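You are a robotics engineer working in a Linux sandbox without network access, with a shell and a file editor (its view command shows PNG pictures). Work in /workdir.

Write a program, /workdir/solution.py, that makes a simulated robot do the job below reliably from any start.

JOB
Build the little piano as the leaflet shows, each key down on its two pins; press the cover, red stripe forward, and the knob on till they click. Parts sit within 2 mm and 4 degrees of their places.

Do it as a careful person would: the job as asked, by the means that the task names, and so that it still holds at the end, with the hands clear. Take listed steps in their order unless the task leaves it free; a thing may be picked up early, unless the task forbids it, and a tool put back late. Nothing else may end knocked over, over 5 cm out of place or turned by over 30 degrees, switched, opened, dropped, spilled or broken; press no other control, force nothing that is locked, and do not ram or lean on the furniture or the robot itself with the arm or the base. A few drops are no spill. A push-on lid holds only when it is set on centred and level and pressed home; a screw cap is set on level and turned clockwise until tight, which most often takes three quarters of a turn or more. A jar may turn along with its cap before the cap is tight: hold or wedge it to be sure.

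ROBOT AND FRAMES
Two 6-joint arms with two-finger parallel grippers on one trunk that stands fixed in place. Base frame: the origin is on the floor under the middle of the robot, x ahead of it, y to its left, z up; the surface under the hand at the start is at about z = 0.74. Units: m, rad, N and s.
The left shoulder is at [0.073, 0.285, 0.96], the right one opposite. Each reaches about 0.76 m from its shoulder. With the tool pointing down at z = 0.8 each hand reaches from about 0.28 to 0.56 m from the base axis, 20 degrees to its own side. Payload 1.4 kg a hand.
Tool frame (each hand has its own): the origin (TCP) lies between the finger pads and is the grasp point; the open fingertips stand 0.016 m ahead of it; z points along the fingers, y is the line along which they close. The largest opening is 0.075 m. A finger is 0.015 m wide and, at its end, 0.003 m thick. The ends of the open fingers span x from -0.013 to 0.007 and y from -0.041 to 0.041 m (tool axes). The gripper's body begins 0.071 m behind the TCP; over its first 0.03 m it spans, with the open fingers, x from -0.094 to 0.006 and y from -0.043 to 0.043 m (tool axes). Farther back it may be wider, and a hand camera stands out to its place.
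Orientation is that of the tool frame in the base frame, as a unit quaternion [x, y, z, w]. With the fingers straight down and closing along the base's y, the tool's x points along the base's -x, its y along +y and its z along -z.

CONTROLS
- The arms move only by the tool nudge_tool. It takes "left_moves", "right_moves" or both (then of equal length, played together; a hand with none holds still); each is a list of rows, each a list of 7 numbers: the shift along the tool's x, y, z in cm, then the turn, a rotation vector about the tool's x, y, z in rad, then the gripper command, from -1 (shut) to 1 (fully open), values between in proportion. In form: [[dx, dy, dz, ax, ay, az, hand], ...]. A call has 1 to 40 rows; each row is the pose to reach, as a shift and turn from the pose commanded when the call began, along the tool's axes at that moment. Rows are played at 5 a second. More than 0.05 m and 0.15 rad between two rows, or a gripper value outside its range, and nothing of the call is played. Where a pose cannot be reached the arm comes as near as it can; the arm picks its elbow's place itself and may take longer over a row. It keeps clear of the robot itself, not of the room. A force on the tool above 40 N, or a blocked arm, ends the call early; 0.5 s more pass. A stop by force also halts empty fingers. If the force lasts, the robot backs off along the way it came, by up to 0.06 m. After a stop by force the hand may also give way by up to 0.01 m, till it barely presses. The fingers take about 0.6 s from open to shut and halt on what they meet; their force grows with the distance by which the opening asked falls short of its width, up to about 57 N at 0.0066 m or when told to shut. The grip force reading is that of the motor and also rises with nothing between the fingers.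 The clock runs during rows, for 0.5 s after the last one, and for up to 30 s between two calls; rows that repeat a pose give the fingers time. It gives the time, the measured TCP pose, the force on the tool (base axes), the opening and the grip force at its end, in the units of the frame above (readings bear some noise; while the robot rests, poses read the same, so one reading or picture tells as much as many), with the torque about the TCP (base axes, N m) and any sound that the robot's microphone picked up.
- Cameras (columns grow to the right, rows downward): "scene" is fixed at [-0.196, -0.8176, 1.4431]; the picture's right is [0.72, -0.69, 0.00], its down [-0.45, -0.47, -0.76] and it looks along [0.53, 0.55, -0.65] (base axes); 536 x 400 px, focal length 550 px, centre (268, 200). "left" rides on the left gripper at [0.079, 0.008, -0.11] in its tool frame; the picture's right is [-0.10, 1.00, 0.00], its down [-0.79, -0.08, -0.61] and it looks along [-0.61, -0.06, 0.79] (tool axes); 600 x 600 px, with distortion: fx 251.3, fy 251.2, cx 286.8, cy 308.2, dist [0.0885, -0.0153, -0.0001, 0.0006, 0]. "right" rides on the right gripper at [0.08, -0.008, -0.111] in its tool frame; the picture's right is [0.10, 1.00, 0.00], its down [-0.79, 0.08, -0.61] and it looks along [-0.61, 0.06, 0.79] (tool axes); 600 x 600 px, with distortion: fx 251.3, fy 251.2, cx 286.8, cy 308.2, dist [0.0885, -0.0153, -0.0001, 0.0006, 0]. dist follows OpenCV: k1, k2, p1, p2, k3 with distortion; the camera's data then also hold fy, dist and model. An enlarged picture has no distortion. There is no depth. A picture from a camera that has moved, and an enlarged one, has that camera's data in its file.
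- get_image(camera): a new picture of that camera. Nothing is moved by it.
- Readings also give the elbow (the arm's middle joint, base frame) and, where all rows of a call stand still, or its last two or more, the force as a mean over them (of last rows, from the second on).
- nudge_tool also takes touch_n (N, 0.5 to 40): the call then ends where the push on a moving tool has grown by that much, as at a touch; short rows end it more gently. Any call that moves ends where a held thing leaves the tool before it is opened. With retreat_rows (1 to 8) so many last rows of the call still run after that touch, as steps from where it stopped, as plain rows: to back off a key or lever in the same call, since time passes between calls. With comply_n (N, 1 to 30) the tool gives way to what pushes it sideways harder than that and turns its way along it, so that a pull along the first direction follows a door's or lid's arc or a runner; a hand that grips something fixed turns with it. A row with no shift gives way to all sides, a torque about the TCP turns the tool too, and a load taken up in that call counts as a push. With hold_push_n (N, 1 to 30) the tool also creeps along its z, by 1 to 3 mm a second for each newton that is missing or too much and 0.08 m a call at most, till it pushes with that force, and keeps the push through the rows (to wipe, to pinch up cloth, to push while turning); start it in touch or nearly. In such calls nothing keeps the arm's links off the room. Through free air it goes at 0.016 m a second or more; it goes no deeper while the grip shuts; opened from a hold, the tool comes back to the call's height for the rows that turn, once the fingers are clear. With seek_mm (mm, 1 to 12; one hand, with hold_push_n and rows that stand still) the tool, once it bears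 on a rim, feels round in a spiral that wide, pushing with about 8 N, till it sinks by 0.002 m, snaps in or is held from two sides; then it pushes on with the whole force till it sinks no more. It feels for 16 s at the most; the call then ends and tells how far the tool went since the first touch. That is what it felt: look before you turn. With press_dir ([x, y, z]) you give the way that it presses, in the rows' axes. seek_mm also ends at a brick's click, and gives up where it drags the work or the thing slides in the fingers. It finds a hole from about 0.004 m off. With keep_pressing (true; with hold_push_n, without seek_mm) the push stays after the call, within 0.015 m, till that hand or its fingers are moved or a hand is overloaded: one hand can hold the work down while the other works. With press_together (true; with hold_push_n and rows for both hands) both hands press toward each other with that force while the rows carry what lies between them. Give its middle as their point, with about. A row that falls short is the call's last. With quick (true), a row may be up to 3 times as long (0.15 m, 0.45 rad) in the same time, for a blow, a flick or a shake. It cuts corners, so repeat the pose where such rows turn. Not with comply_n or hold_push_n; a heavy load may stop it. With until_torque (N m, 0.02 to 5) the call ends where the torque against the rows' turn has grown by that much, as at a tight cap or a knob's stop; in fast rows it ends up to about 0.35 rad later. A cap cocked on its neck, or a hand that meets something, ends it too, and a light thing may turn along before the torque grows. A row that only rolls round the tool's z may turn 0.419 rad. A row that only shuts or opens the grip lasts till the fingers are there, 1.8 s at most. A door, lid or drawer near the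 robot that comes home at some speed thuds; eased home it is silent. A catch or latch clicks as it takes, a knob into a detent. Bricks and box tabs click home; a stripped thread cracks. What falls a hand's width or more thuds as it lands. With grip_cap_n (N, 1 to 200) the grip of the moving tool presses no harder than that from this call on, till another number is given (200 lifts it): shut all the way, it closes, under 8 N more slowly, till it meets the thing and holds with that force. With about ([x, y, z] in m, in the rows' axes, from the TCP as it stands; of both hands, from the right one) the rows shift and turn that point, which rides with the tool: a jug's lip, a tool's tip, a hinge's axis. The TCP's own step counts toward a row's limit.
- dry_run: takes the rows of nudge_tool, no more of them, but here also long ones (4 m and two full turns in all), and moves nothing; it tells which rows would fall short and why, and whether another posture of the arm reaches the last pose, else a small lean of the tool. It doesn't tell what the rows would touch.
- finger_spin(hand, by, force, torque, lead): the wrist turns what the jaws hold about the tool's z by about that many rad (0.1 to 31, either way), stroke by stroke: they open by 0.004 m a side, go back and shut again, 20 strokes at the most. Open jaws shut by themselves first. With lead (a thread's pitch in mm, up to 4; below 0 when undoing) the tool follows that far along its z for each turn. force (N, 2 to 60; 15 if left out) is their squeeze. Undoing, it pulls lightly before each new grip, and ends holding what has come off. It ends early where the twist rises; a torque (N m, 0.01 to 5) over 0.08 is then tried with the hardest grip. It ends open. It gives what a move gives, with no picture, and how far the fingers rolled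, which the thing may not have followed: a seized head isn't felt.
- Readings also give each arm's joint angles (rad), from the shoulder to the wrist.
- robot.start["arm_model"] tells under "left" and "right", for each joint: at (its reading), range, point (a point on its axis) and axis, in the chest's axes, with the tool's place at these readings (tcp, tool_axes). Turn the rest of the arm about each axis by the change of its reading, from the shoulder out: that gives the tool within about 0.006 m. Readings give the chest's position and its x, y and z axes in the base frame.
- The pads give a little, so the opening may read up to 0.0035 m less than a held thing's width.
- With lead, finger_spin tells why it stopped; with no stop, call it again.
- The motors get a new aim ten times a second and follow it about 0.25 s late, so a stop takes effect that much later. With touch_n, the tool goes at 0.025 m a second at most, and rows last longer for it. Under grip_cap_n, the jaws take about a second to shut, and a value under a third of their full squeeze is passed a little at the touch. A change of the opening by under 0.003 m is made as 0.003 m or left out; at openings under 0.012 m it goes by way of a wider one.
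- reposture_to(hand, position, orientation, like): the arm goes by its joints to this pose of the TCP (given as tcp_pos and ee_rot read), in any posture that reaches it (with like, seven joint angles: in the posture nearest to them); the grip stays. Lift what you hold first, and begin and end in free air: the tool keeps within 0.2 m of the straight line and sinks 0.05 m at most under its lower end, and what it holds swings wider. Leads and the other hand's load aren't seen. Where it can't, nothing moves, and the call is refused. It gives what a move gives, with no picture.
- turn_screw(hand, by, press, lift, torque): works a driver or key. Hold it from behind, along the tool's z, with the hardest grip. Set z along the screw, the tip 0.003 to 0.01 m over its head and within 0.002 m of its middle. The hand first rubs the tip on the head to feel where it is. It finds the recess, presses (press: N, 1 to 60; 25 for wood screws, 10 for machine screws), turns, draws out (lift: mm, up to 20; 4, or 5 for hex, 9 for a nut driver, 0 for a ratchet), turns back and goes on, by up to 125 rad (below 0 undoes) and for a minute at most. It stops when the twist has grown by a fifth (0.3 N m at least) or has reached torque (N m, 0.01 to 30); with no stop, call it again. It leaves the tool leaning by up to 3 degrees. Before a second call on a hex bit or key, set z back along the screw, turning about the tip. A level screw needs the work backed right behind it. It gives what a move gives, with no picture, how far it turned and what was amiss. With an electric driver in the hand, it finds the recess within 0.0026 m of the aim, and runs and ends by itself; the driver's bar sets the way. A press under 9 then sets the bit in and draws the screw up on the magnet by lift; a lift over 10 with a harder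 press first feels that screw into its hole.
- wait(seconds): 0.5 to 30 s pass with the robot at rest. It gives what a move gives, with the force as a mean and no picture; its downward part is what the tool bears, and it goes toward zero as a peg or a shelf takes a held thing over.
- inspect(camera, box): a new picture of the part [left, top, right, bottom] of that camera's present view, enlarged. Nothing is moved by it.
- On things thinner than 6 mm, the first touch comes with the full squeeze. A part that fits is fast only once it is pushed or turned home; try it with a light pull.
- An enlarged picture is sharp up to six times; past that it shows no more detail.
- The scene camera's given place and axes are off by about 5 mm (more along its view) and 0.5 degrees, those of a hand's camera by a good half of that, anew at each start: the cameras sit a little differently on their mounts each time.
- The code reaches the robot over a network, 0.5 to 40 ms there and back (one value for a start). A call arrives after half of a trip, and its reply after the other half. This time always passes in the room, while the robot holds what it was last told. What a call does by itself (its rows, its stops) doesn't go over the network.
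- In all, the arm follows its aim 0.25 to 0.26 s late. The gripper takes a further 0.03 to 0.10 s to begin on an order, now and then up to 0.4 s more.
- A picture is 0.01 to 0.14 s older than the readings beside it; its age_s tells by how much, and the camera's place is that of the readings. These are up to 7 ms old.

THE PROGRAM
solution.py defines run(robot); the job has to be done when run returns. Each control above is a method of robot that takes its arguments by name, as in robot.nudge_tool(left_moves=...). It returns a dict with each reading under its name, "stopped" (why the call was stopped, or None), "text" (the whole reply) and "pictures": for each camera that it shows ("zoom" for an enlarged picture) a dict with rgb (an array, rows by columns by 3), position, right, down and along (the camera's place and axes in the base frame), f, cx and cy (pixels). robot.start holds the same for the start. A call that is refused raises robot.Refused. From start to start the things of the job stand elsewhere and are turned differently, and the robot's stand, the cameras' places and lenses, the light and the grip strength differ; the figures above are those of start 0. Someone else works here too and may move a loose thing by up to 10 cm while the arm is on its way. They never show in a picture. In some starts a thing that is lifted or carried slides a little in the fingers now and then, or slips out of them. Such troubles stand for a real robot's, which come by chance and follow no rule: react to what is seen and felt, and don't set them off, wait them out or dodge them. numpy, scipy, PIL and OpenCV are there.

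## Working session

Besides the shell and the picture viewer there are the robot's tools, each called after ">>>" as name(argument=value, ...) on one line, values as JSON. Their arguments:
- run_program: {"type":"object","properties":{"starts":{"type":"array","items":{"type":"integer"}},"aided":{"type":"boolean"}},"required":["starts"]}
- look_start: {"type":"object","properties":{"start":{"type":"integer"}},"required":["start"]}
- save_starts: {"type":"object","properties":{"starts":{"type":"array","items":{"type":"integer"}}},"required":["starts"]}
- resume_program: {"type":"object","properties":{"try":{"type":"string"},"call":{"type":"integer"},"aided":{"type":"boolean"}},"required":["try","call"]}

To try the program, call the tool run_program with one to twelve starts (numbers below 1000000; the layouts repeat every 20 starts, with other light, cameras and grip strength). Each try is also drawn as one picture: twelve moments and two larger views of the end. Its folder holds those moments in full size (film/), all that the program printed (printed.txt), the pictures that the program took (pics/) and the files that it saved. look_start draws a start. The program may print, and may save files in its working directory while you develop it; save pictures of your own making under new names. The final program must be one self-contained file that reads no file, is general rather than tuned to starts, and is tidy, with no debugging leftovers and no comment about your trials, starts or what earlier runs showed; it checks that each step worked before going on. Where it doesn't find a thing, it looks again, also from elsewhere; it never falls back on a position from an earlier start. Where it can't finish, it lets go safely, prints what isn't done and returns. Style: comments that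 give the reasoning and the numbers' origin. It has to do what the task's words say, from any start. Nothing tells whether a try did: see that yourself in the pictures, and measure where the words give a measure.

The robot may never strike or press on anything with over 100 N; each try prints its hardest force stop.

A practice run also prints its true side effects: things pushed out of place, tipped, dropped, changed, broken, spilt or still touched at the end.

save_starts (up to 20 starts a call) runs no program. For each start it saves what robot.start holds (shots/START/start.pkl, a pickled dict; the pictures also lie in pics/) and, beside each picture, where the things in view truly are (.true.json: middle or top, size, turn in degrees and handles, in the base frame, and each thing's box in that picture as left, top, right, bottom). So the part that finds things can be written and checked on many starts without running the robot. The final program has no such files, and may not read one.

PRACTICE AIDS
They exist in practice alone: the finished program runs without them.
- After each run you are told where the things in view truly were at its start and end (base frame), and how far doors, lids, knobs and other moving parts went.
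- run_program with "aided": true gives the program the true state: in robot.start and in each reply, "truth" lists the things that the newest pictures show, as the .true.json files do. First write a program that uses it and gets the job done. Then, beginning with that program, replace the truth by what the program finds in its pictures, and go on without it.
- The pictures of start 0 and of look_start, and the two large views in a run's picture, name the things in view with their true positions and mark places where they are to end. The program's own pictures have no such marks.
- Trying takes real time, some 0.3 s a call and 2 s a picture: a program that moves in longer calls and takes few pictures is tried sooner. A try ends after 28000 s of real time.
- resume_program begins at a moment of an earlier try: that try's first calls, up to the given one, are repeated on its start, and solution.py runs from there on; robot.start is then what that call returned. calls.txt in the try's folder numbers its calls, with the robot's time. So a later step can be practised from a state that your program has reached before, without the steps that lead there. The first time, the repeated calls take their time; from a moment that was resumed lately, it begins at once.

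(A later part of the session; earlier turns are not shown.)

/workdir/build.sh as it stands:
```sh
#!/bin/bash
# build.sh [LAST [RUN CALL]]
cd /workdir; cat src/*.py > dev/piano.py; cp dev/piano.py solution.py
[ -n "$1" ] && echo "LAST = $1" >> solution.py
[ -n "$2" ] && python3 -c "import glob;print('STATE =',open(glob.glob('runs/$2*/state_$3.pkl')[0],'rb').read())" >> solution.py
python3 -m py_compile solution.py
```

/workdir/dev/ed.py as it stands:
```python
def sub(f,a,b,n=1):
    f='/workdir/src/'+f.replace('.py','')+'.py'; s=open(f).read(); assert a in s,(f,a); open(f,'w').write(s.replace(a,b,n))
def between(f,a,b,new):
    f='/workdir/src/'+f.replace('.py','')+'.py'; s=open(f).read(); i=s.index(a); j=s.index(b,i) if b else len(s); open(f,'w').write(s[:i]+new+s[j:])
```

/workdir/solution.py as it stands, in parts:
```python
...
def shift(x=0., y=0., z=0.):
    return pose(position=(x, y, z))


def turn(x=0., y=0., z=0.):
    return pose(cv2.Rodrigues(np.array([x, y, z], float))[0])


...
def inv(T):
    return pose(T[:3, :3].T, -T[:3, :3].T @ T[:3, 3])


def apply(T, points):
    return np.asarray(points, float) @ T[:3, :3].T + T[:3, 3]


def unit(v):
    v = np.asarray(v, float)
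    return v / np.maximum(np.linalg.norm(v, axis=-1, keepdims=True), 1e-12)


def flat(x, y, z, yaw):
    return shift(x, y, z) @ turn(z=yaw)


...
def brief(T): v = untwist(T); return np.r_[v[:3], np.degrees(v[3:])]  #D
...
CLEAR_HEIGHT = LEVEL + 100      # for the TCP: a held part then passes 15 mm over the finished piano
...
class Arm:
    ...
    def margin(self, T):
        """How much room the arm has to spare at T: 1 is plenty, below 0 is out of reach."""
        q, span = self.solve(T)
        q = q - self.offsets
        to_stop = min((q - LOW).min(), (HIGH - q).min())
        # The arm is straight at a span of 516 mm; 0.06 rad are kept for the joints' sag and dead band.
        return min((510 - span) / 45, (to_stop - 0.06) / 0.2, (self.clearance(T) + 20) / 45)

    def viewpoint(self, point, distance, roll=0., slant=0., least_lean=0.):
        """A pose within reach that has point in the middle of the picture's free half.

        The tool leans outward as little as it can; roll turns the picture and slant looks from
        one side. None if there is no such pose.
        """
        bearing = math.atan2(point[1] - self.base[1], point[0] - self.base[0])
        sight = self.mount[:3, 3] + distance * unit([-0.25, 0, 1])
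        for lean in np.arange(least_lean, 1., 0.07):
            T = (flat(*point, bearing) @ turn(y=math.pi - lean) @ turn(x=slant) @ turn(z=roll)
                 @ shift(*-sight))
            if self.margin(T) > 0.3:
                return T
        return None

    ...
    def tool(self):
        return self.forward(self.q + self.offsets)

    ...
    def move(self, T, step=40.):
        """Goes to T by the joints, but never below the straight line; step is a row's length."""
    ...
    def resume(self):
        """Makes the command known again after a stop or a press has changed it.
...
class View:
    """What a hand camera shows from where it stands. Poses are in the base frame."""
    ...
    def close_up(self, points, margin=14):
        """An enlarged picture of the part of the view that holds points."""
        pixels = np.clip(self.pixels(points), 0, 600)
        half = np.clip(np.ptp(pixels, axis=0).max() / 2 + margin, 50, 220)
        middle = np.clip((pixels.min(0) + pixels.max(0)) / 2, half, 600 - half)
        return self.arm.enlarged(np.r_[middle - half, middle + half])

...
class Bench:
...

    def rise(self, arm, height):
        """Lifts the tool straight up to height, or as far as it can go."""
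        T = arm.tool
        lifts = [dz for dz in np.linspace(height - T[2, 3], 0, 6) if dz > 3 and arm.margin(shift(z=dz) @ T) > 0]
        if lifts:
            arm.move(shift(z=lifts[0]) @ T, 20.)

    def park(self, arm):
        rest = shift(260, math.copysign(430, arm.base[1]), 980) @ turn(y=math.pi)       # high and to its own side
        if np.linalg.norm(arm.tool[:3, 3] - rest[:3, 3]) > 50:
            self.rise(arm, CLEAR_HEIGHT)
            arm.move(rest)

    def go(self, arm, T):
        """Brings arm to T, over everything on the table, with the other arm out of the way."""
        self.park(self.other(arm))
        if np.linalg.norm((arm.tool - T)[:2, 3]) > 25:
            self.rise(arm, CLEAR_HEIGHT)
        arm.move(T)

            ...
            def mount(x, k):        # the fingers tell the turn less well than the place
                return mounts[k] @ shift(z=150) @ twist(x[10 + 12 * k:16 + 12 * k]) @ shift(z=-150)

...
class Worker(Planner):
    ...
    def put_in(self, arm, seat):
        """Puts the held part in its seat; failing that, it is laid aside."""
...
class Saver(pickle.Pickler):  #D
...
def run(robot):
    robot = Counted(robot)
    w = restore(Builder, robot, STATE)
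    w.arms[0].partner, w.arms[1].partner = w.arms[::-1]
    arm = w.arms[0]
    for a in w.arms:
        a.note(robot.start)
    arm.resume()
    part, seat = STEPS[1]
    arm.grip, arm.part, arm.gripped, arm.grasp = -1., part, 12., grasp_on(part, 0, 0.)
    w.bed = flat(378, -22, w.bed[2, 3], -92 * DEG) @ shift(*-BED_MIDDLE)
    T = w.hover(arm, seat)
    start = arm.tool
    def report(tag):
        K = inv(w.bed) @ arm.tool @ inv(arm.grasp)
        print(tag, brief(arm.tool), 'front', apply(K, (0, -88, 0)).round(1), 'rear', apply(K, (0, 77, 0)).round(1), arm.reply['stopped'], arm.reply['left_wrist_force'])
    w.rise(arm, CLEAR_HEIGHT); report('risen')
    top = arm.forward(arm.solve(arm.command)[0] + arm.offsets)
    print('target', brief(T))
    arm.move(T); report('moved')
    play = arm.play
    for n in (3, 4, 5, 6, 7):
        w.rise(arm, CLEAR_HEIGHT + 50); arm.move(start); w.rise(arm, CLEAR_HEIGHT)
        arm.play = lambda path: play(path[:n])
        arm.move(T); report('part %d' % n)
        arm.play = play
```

>>> resume_program(try="075_start142210", call=166)

```text
start 142210: the program ran to its end; ended at 293 s after 23 calls; force stops 0; side effects: kbd key d is still touched; picture: runs/091_start142210/film.png
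truly, at the start (base frame, m): key bed middle [0.467, -0.033, 0.765], turned 1.0 degrees; c note key middle [0.37, 0.238, 0.752], turned -1.0 degrees; sharp key middle [0.474, -0.256, 0.758], turned -89.0 degrees; d note key middle [0.578, 0.238, 0.752], turned 1.0 degrees; sharp key middle [0.472, -0.302, 0.758], turned -92.0 degrees; e note key middle [0.318, 0.238, 0.752], turned 1.0 degrees; f note key middle [0.474, 0.238, 0.752], turned 2.0 degrees; sharp key middle [0.471, -0.348, 0.758], turned -91.0 degrees; g note key middle [0.422, 0.238, 0.752], turned 0.0 degrees; sharp key middle [0.468, -0.409, 0.758], turned 88.0 degrees; a note key middle [0.526, 0.238, 0.752], turned -1.0 degrees; sharp key middle [0.469, -0.44, 0.758], turned -90.0 degrees; b note key middle [0.324, -0.324, 0.752], turned 178.0 degrees; top c note key middle [0.376, -0.325, 0.752], turned 180.0 degrees; key cover middle [0.584, -0.35, 0.754], turned -91.0 degrees; volume knob middle [0.527, 0.367, 0.753], turned 24.0 degrees
truly, at the end (base frame, m): key bed middle [0.373, -0.024, 0.765], turned -92.0 degrees; c note key middle [0.369, 0.042, 0.767], turned -92.0 degrees; sharp key middle [0.474, -0.256, 0.758], turned -89.0 degrees; d note key middle [0.501, 0.043, 0.828], turned -67.0 degrees; sharp key middle [0.472, -0.302, 0.758], turned -92.0 degrees; e note key middle [0.32, 0.243, 0.752], turned 1.0 degrees; f note key middle [0.476, 0.242, 0.752], turned 2.0 degrees; sharp key middle [0.471, -0.348, 0.758], turned -91.0 degrees; g note key middle [0.424, 0.243, 0.752], turned 0.0 degrees; sharp key middle [0.468, -0.409, 0.758], turned 88.0 degrees; a note key middle [0.528, 0.242, 0.752], turned -1.0 degrees; sharp key middle [0.469, -0.44, 0.758], turned -90.0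 degrees; b note key middle [0.324, -0.324, 0.752], turned 178.0 degrees; top c note key middle [0.376, -0.325, 0.752], turned 180.0 degrees; key cover middle [0.584, -0.35, 0.754], turned -91.0 degrees; volume knob middle [0.529, 0.371, 0.753], turned 24.0 degrees
risen [ 572.9  259.   825.9 -127.1  124.4   -2.3] front [-211.   191.2   61.8] rear [-375.8  181.9   63.2] None [-0.3, 0.2, -1.6]
target [384.5  20.5 823.6   3.1 180.   -0. ]
moved [492.3  16.3 864.8  -4.9 156.5  -5.9] front [-47.4  36.3  66.7] rear [-64.9 187.  131.5] None [13.1, 1.7, 8.6]
part 3 [525.3 151.2 826.1 -90.7 154.3  -3.4] front [-110.9   99.5   63.1] rear [-257.8  174.7   62.5] None [4.0, -0.5, -0.8]
part 4 [527.  126.6 833.  -77.5 157.1  -6.5] front [-93.3  92.2  66.1] rear [-227.8  187.6   72.7] None [6.8, -1.1, 1.0]
part 5 [529.1 108.7 840.  -63.8 157.7  -6.8] front [-84.8  86.9  65.3] rear [-203.6  199.5   86.3] None [8.6, 2.3, 2.6]
part 6 [527.3  73.7 848.5 -49.9 158.3 -10.6] front [-59.8  79.5  68.5] rear [-159.7  207.1   99.5] None [9.9, -0.2, 4.3]
part 7 [503.3  51.7 851.5 -34.2 161.7  -9. ] front [-52.1  47.4  68.3] rear [-124.8  190.9  105. ] None [8.7, 1.0, 6.6]
```

```bash
cd /workdir; python3 - <<'EOF'
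s=open('dev/probe91.txt').read()
i=s.index('    w.rise(arm, CLEAR_HEIGHT); report')
s=s[:i]+'''    w.rise(arm, CLEAR_HEIGHT); report('risen')
    right = w.arms[1]
    right.resume(); right.grip = 1.
    for slant in np.arange(1.25, 0.3, -0.1):
        for roll in (math.pi / 2, -math.pi / 2, 0, 1, -1):
            for sign in (1, -1):
                for lean in (0., 0.3, 0.6):
                    P = flat(470, 30, 800, 0) @ turn(x=sign * slant) @ turn(y=math.pi - lean) @ turn(z=roll) @ shift(*-(right.mount[:3, 3] + 260 * unit([-0.25, 0, 1])))
                    if P[1, 3] < -60 and P[2, 3] > 830 and right.margin(P) > 0.2:
                        break
                else: continue
                break
            else: continue
            break
        else: continue
        break
    print('view', slant, roll, lean, brief(P), (P @ right.mount)[:3, 3])
    right.move(P)
    def look():
        v = View(right)
        v.close_up(apply(arm.tool @ inv(arm.grasp), part.shape.corners), 30)
        robot.inspect(camera='scene', box=[190, 120, 310, 240])
    look()
    play = arm.play
    arm.play = lambda path: play(path[:5])
    arm.move(T); report('part'); look()
    arm.play = play
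    arm.move(T); report('moved'); look()
'''
open('dev/probe92.txt','w').write(s)
EOF
./build.sh 2 090 146; cat dev/probe92.txt >> solution.py; python3 -m py_compile solution.py
```

```text
(no output)
```

>>> resume_program(try="075_start142210", call=166)

```text
start 142210: the program ran to its end; ended at 256 s after 15 calls; force stops 0; side effects: kbd key d is still touched; picture: runs/092_start142210/film.png
truly, at the start (base frame, m): key bed middle [0.467, -0.033, 0.765], turned 1.0 degrees; c note key middle [0.37, 0.238, 0.752], turned -1.0 degrees; sharp key middle [0.474, -0.256, 0.758], turned -89.0 degrees; d note key middle [0.578, 0.238, 0.752], turned 1.0 degrees; sharp key middle [0.472, -0.302, 0.758], turned -92.0 degrees; e note key middle [0.318, 0.238, 0.752], turned 1.0 degrees; f note key middle [0.474, 0.238, 0.752], turned 2.0 degrees; sharp key middle [0.471, -0.348, 0.758], turned -91.0 degrees; g note key middle [0.422, 0.238, 0.752], turned 0.0 degrees; sharp key middle [0.468, -0.409, 0.758], turned 88.0 degrees; a note key middle [0.526, 0.238, 0.752], turned -1.0 degrees; sharp key middle [0.469, -0.44, 0.758], turned -90.0 degrees; b note key middle [0.324, -0.324, 0.752], turned 178.0 degrees; top c note key middle [0.376, -0.325, 0.752], turned 180.0 degrees; key cover middle [0.584, -0.35, 0.754], turned -91.0 degrees; volume knob middle [0.527, 0.367, 0.753], turned 24.0 degrees
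truly, at the end (base frame, m): key bed middle [0.37, -0.025, 0.765], turned -92.0 degrees; c note key middle [0.367, 0.042, 0.767], turned -92.0 degrees; sharp key middle [0.474, -0.256, 0.758], turned -89.0 degrees; d note key middle [0.387, 0.009, 0.805], turned -91.0 degrees; sharp key middle [0.472, -0.302, 0.758], turned -92.0 degrees; e note key middle [0.32, 0.243, 0.752], turned 1.0 degrees; f note key middle [0.476, 0.242, 0.752], turned 2.0 degrees; sharp key middle [0.471, -0.348, 0.758], turned -91.0 degrees; g note key middle [0.424, 0.243, 0.752], turned 0.0 degrees; sharp key middle [0.468, -0.409, 0.758], turned 88.0 degrees; a note key middle [0.528, 0.242, 0.752], turned -1.0 degrees; sharp key middle [0.469, -0.44, 0.758], turned -90.0 degrees; b note key middle [0.324, -0.324, 0.752], turned 178.0 degrees; top c note key middle [0.376, -0.325, 0.752], turned 180.0 degrees; key cover middle [0.584, -0.35, 0.754], turned -91.0 degrees; volume knob middle [0.529, 0.371, 0.753], turned 24.0 degrees
risen [ 573.2  258.7  825.2 -127.1  124.3   -2.6] front [-210.7  191.6   61.4] rear [-375.4  182.2   62.3] None [0.0, 0.3, -1.6]
view 1.25 -1.5707963267948966 0.0 [463.4 -98.5 859.6 -82.6  82.6  59.6] [ 470.  -229.3  819.7]
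part [532.8 110.3 839.4 -64.1 156.8  -6.8] front [-86.2  91.5  63.7] rear [-205.8  202.9   86.5] None [8.4, 0.3, 2.0]
moved [401.1  12.7 827.4   2.7 175.1  -0.6] front [-50.9 -69.1  56.3] rear [-51.7  95.4  70.3] None [2.3, -1.3, 0.4]
```

```bash
cd /workdir; cp /tmp/final_075.py solution.py; python3 - <<'EOF'
from PIL import Image
import glob
f=sorted(glob.glob('/workdir/runs/092_start142210/pics/*.png')); print(f)
W=Image.new('RGB',(1650,1650))
for k,p in enumerate(f): W.paste(Image.open(p).convert('RGB').resize((550,550)),(550*(k%3),550*(k//3)))
W.save('/workdir/view/blocked2.png')
EOF
```

```text
['/workdir/runs/092_start142210/pics/202_right.png', '/workdir/runs/092_start142210/pics/203_zoom.png', '/workdir/runs/092_start142210/pics/204_zoom.png', '/workdir/runs/092_start142210/pics/207_right.png', '/workdir/runs/092_start142210/pics/208_zoom.png', '/workdir/runs/092_start142210/pics/209_zoom.png', '/workdir/runs/092_start142210/pics/211_right.png', '/workdir/runs/092_start142210/pics/212_zoom.png', '/workdir/runs/092_start142210/pics/213_zoom.png']
```

View /workdir/view/blocked2.png

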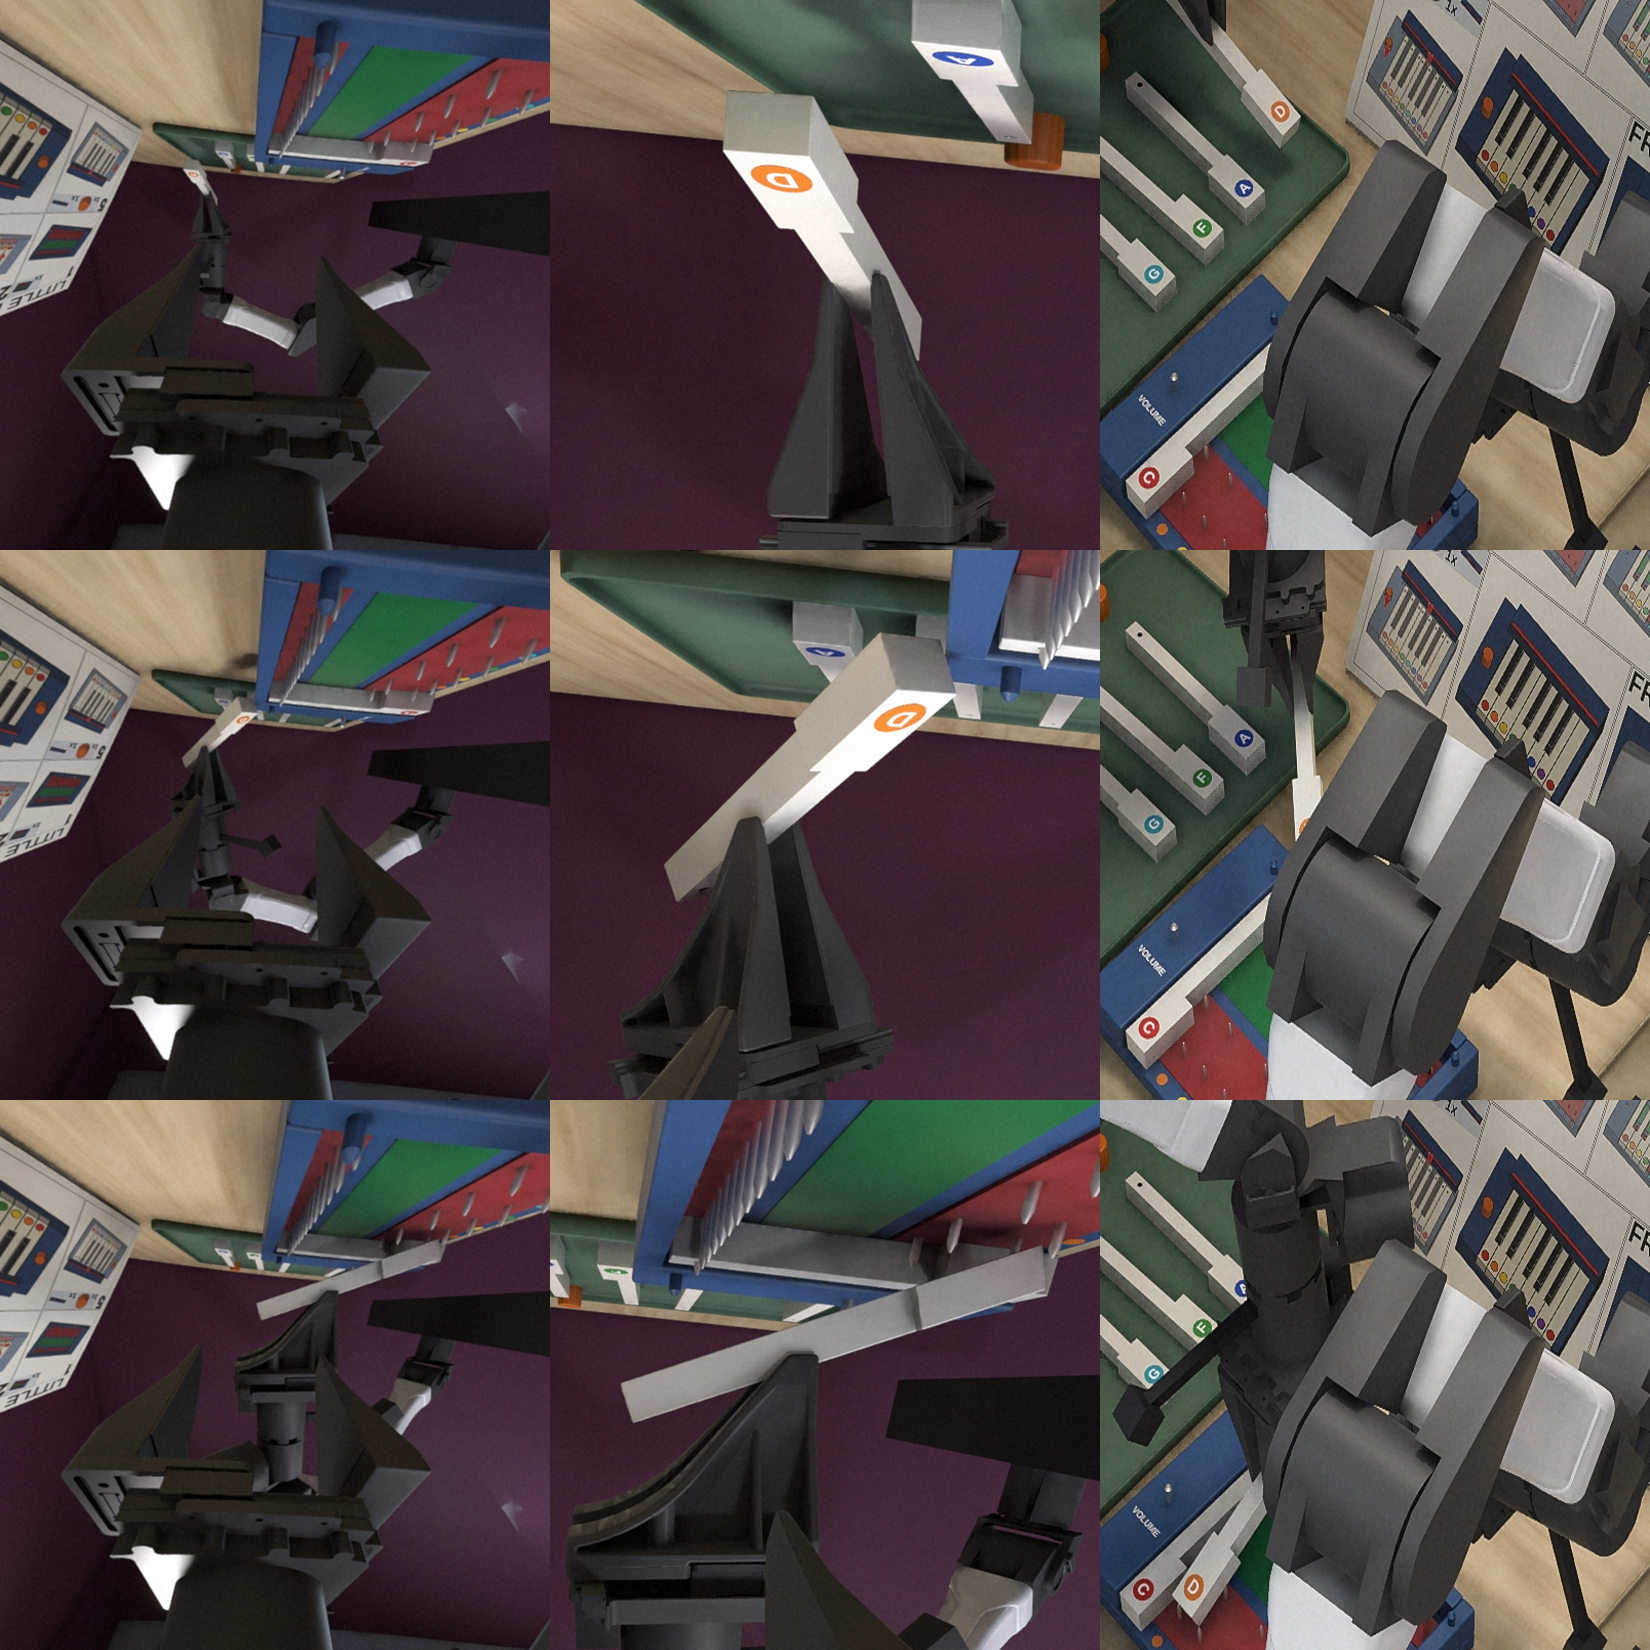

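```bash
cd /workdir/dev; cat > e93.py <<'EOF'
from ed import *
sub('e_arm','''    def viewpoint(self, point,''','''    def raised(self, T, height):
        """T lifted straight up to height, or as far as the arm can follow."""
        lifts = [dz for dz in np.linspace(height - T[2, 3], 0, 6) if dz > 3 and self.margin(shift(z=dz) @ T) > 0]
        return shift(z=lifts[0]) @ T if lifts else T

    def viewpoint(self, point,''')
between('g_bench','    def rise(self, arm, height):','    def park(self','''    def rise(self, arm, height):
        T = arm.raised(arm.tool, height)
        if T[2, 3] > arm.tool[2, 3]:
            arm.move(T, 20.)

''')
sub('g_bench','''            self.rise(arm, CLEAR_HEIGHT)
        arm.move(T)
''','''            self.rise(arm, CLEAR_HEIGHT)
            if arm.part:        # swung in the fingers by 15 degrees, a key hangs 25 mm lower at one end
                arm.move(arm.raised(T, CLEAR_HEIGHT + 20))
        arm.move(T)
''')
s=open('probe91.txt').read()
i=s.index('    w.rise(arm, CLEAR_HEIGHT); report')
s=s[:i]+'''    w.rise(arm, CLEAR_HEIGHT); report('risen')
    play = arm.play
    for n in (3, 4, 5, 6):
        arm.play = lambda path: play(path[:n])
        arm.move(arm.raised(T, CLEAR_HEIGHT + 20)); report('part %d' % n)
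        arm.play = play
        w.rise(arm, CLEAR_HEIGHT + 30); arm.move(start); w.rise(arm, CLEAR_HEIGHT)
    w.go(arm, T); report('gone')
    print(w.put_in(arm, seat))
'''
open('probe93.txt','w').write(s)
EOF
PYTHONPATH=. python3 e93.py; cd ..; ./build.sh 2 090 146; cat dev/probe93.txt >> solution.py; python3 -m py_compile solution.py
```

```text
(no output)
```

>>> resume_program(try="075_start142210", call=166)

```text
start 142210: the program ran to its end; ended at 301 s after 32 calls; force stops 0; side effects: none; picture: runs/093_start142210/film.png
truly, at the start (base frame, m): key bed middle [0.467, -0.033, 0.765], turned 1.0 degrees; c note key middle [0.37, 0.238, 0.752], turned -1.0 degrees; sharp key middle [0.474, -0.256, 0.758], turned -89.0 degrees; d note key middle [0.578, 0.238, 0.752], turned 1.0 degrees; sharp key middle [0.472, -0.302, 0.758], turned -92.0 degrees; e note key middle [0.318, 0.238, 0.752], turned 1.0 degrees; f note key middle [0.474, 0.238, 0.752], turned 2.0 degrees; sharp key middle [0.471, -0.348, 0.758], turned -91.0 degrees; g note key middle [0.422, 0.238, 0.752], turned 0.0 degrees; sharp key middle [0.468, -0.409, 0.758], turned 88.0 degrees; a note key middle [0.526, 0.238, 0.752], turned -1.0 degrees; sharp key middle [0.469, -0.44, 0.758], turned -90.0 degrees; b note key middle [0.324, -0.324, 0.752], turned 178.0 degrees; top c note key middle [0.376, -0.325, 0.752], turned 180.0 degrees; key cover middle [0.584, -0.35, 0.754], turned -91.0 degrees; volume knob middle [0.527, 0.367, 0.753], turned 24.0 degrees
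truly, at the end (base frame, m): key bed middle [0.378, -0.022, 0.765], turned -92.0 degrees; c note key middle [0.375, 0.044, 0.767], turned -92.0 degrees; sharp key middle [0.474, -0.256, 0.758], turned -89.0 degrees; d note key middle [0.373, 0.239, 0.752], turned 0.0 degrees; sharp key middle [0.472, -0.302, 0.758], turned -92.0 degrees; e note key middle [0.32, 0.243, 0.752], turned 1.0 degrees; f note key middle [0.476, 0.242, 0.752], turned 2.0 degrees; sharp key middle [0.471, -0.348, 0.758], turned -91.0 degrees; g note key middle [0.424, 0.243, 0.752], turned 0.0 degrees; sharp key middle [0.468, -0.409, 0.758], turned 88.0 degrees; a note key middle [0.528, 0.242, 0.752], turned -1.0 degrees; sharp key middle [0.469, -0.44, 0.758], turned -90.0 degrees; b note key middle [0.324, -0.324, 0.752], turned 178.0 degrees; top c note key middle [0.376, -0.325, 0.752], turned 180.0 degrees; key cover middle [0.584, -0.35, 0.754], turned -91.0 degrees; volume knob middle [0.529, 0.371, 0.753], turned 24.0 degrees
risen [ 573.2  258.7  825.2 -127.1  124.3   -2.6] front [-210.7  191.6   61.4] rear [-375.4  182.2   62.3] None [0.0, 0.3, -1.6]
part 3 [528.2 157.6 839.  -91.8 152.9  -1.8] front [-117.1  103.9   74.3] rear [-265.4  176.2   76.7] None [3.8, -1.5, -0.6]
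part 4 [511.5 127.4 844.3 -76.4 160.3  -2.6] front [-95.6  73.3  78.6] rear [-227.3  172.6   82.8] None [3.3, -0.6, -0.4]
part 5 [486.3  98.4 842.8 -61.3 167.7  -1.3] front [-77.6  35.7  77.8] rear [-188.4  158.    80.8] None [3.6, -1.8, -0.3]
part 6 [464.1  78.6 846.  -47.  172.2  -0.2] front [-69.6   4.7  80.4] rear [-158.3  143.7   84.5] None [3.5, -0.9, 0.0]
gone [388.7  20.9 832.1   2.  178.9  -0.1] front [-58.1 -83.4  67. ] rear [-60.2  81.6  70.1] None [0.0, 0.1, 1.0]
False
```

```bash
cd /workdir; ls; md5sum solution.py /tmp/final_075.py; cat final.sh; ls src; wc -l src/*.py
```

```text
__pycache__
build.sh
dev
exp.sh
final.sh
pics
runs
shots
solution.py
src
start0
view
c0ecdaa566bbe4f2895f7538bc96c811  solution.py
04bc055428baff9891ce28f4ba2fa0ad  /tmp/final_075.py
#!/bin/bash
# the final build: no dev files, no dev lines
cd /workdir; cat src/[a-l]_*.py | grep -v '#D$' > solution.py; python3 -m py_compile solution.py
a_geom.py
b_pic.py
c_fit.py
d_things.py
e_arm.py
f_look.py
g_bench.py
h_plan.py
i_work.py
j_fallen.py
k_build.py
l_run.py
y_dev.py
z_run.py
    92 src/a_geom.py
    35 src/b_pic.py
   292 src/c_fit.py
   126 src/d_things.py
   251 src/e_arm.py
   227 src/f_look.py
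   214 src/g_bench.py
   207 src/h_plan.py
   498 src/i_work.py
   188 src/j_fallen.py
   288 src/k_build.py
    13 src/l_run.py
    22 src/y_dev.py
    20 src/z_run.py
  2473 total
```

```bash
cd /workdir; ./final.sh; python3 dev/unused.py; awk 'length>120' solution.py | wc -l; grep -n '#D' solution.py | wc -l; wc -l solution.py; diff /tmp/final_075.py solution.py; md5sum solution.py; cp solution.py /tmp/final_094.py
```

```text
top unused run
undefined set()
0
0
2373 solution.py
628a629,633
>     def raised(self, T, height):
>         """T lifted straight up to height, or as far as the arm can follow."""
>         lifts = [dz for dz in np.linspace(height - T[2, 3], 0, 6) if dz > 3 and self.margin(shift(z=dz) @ T) > 0]
>         return shift(z=lifts[0]) @ T if lifts else T
> 
1042,1046c1047,1049
<         """Lifts the tool straight up to height, or as far as it can go."""
<         T = arm.tool
<         lifts = [dz for dz in np.linspace(height - T[2, 3], 0, 6) if dz > 3 and arm.margin(shift(z=dz) @ T) > 0]
<         if lifts:
<             arm.move(shift(z=lifts[0]) @ T, 20.)
---
>         T = arm.raised(arm.tool, height)
>         if T[2, 3] > arm.tool[2, 3]:
>             arm.move(T, 20.)
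1058a1062,1063
>             if arm.part:        # swung in the fingers by 15 degrees, a key hangs 25 mm lower at one end
>                 arm.move(arm.raised(T, CLEAR_HEIGHT + 20))
fc7c599a9600892520d509f60b8f8ae1  solution.py
```

```bash
cd /workdir; cat runs/093_start142210/log.txt | tail -40
```

```text
  21    bed [90.  93.2] [-2.3  4.8  1.2 -0.7 -0.3 -0.3]
  21    held [31.5  6.8] [23.3  0.3] [-0.  -0.6 -0.3  0.1 -0.8  0.2]
  22    hold [82.5 87.4] [163.8  47.6] [ 0.1  2.6 -6.4 17.6  0.4  0.2]
  22   holes [ 1.7 -1.4 66.9  3.7  5.8 25.5]
  22 set down [377.  247.1 744.    0.    0.    0. ]
  27    clutter 0
  28    land [-1.2  0.2 -1.8] [ 0.3 -7.6  0.6  1.1  0.4 -3.5] 306
```

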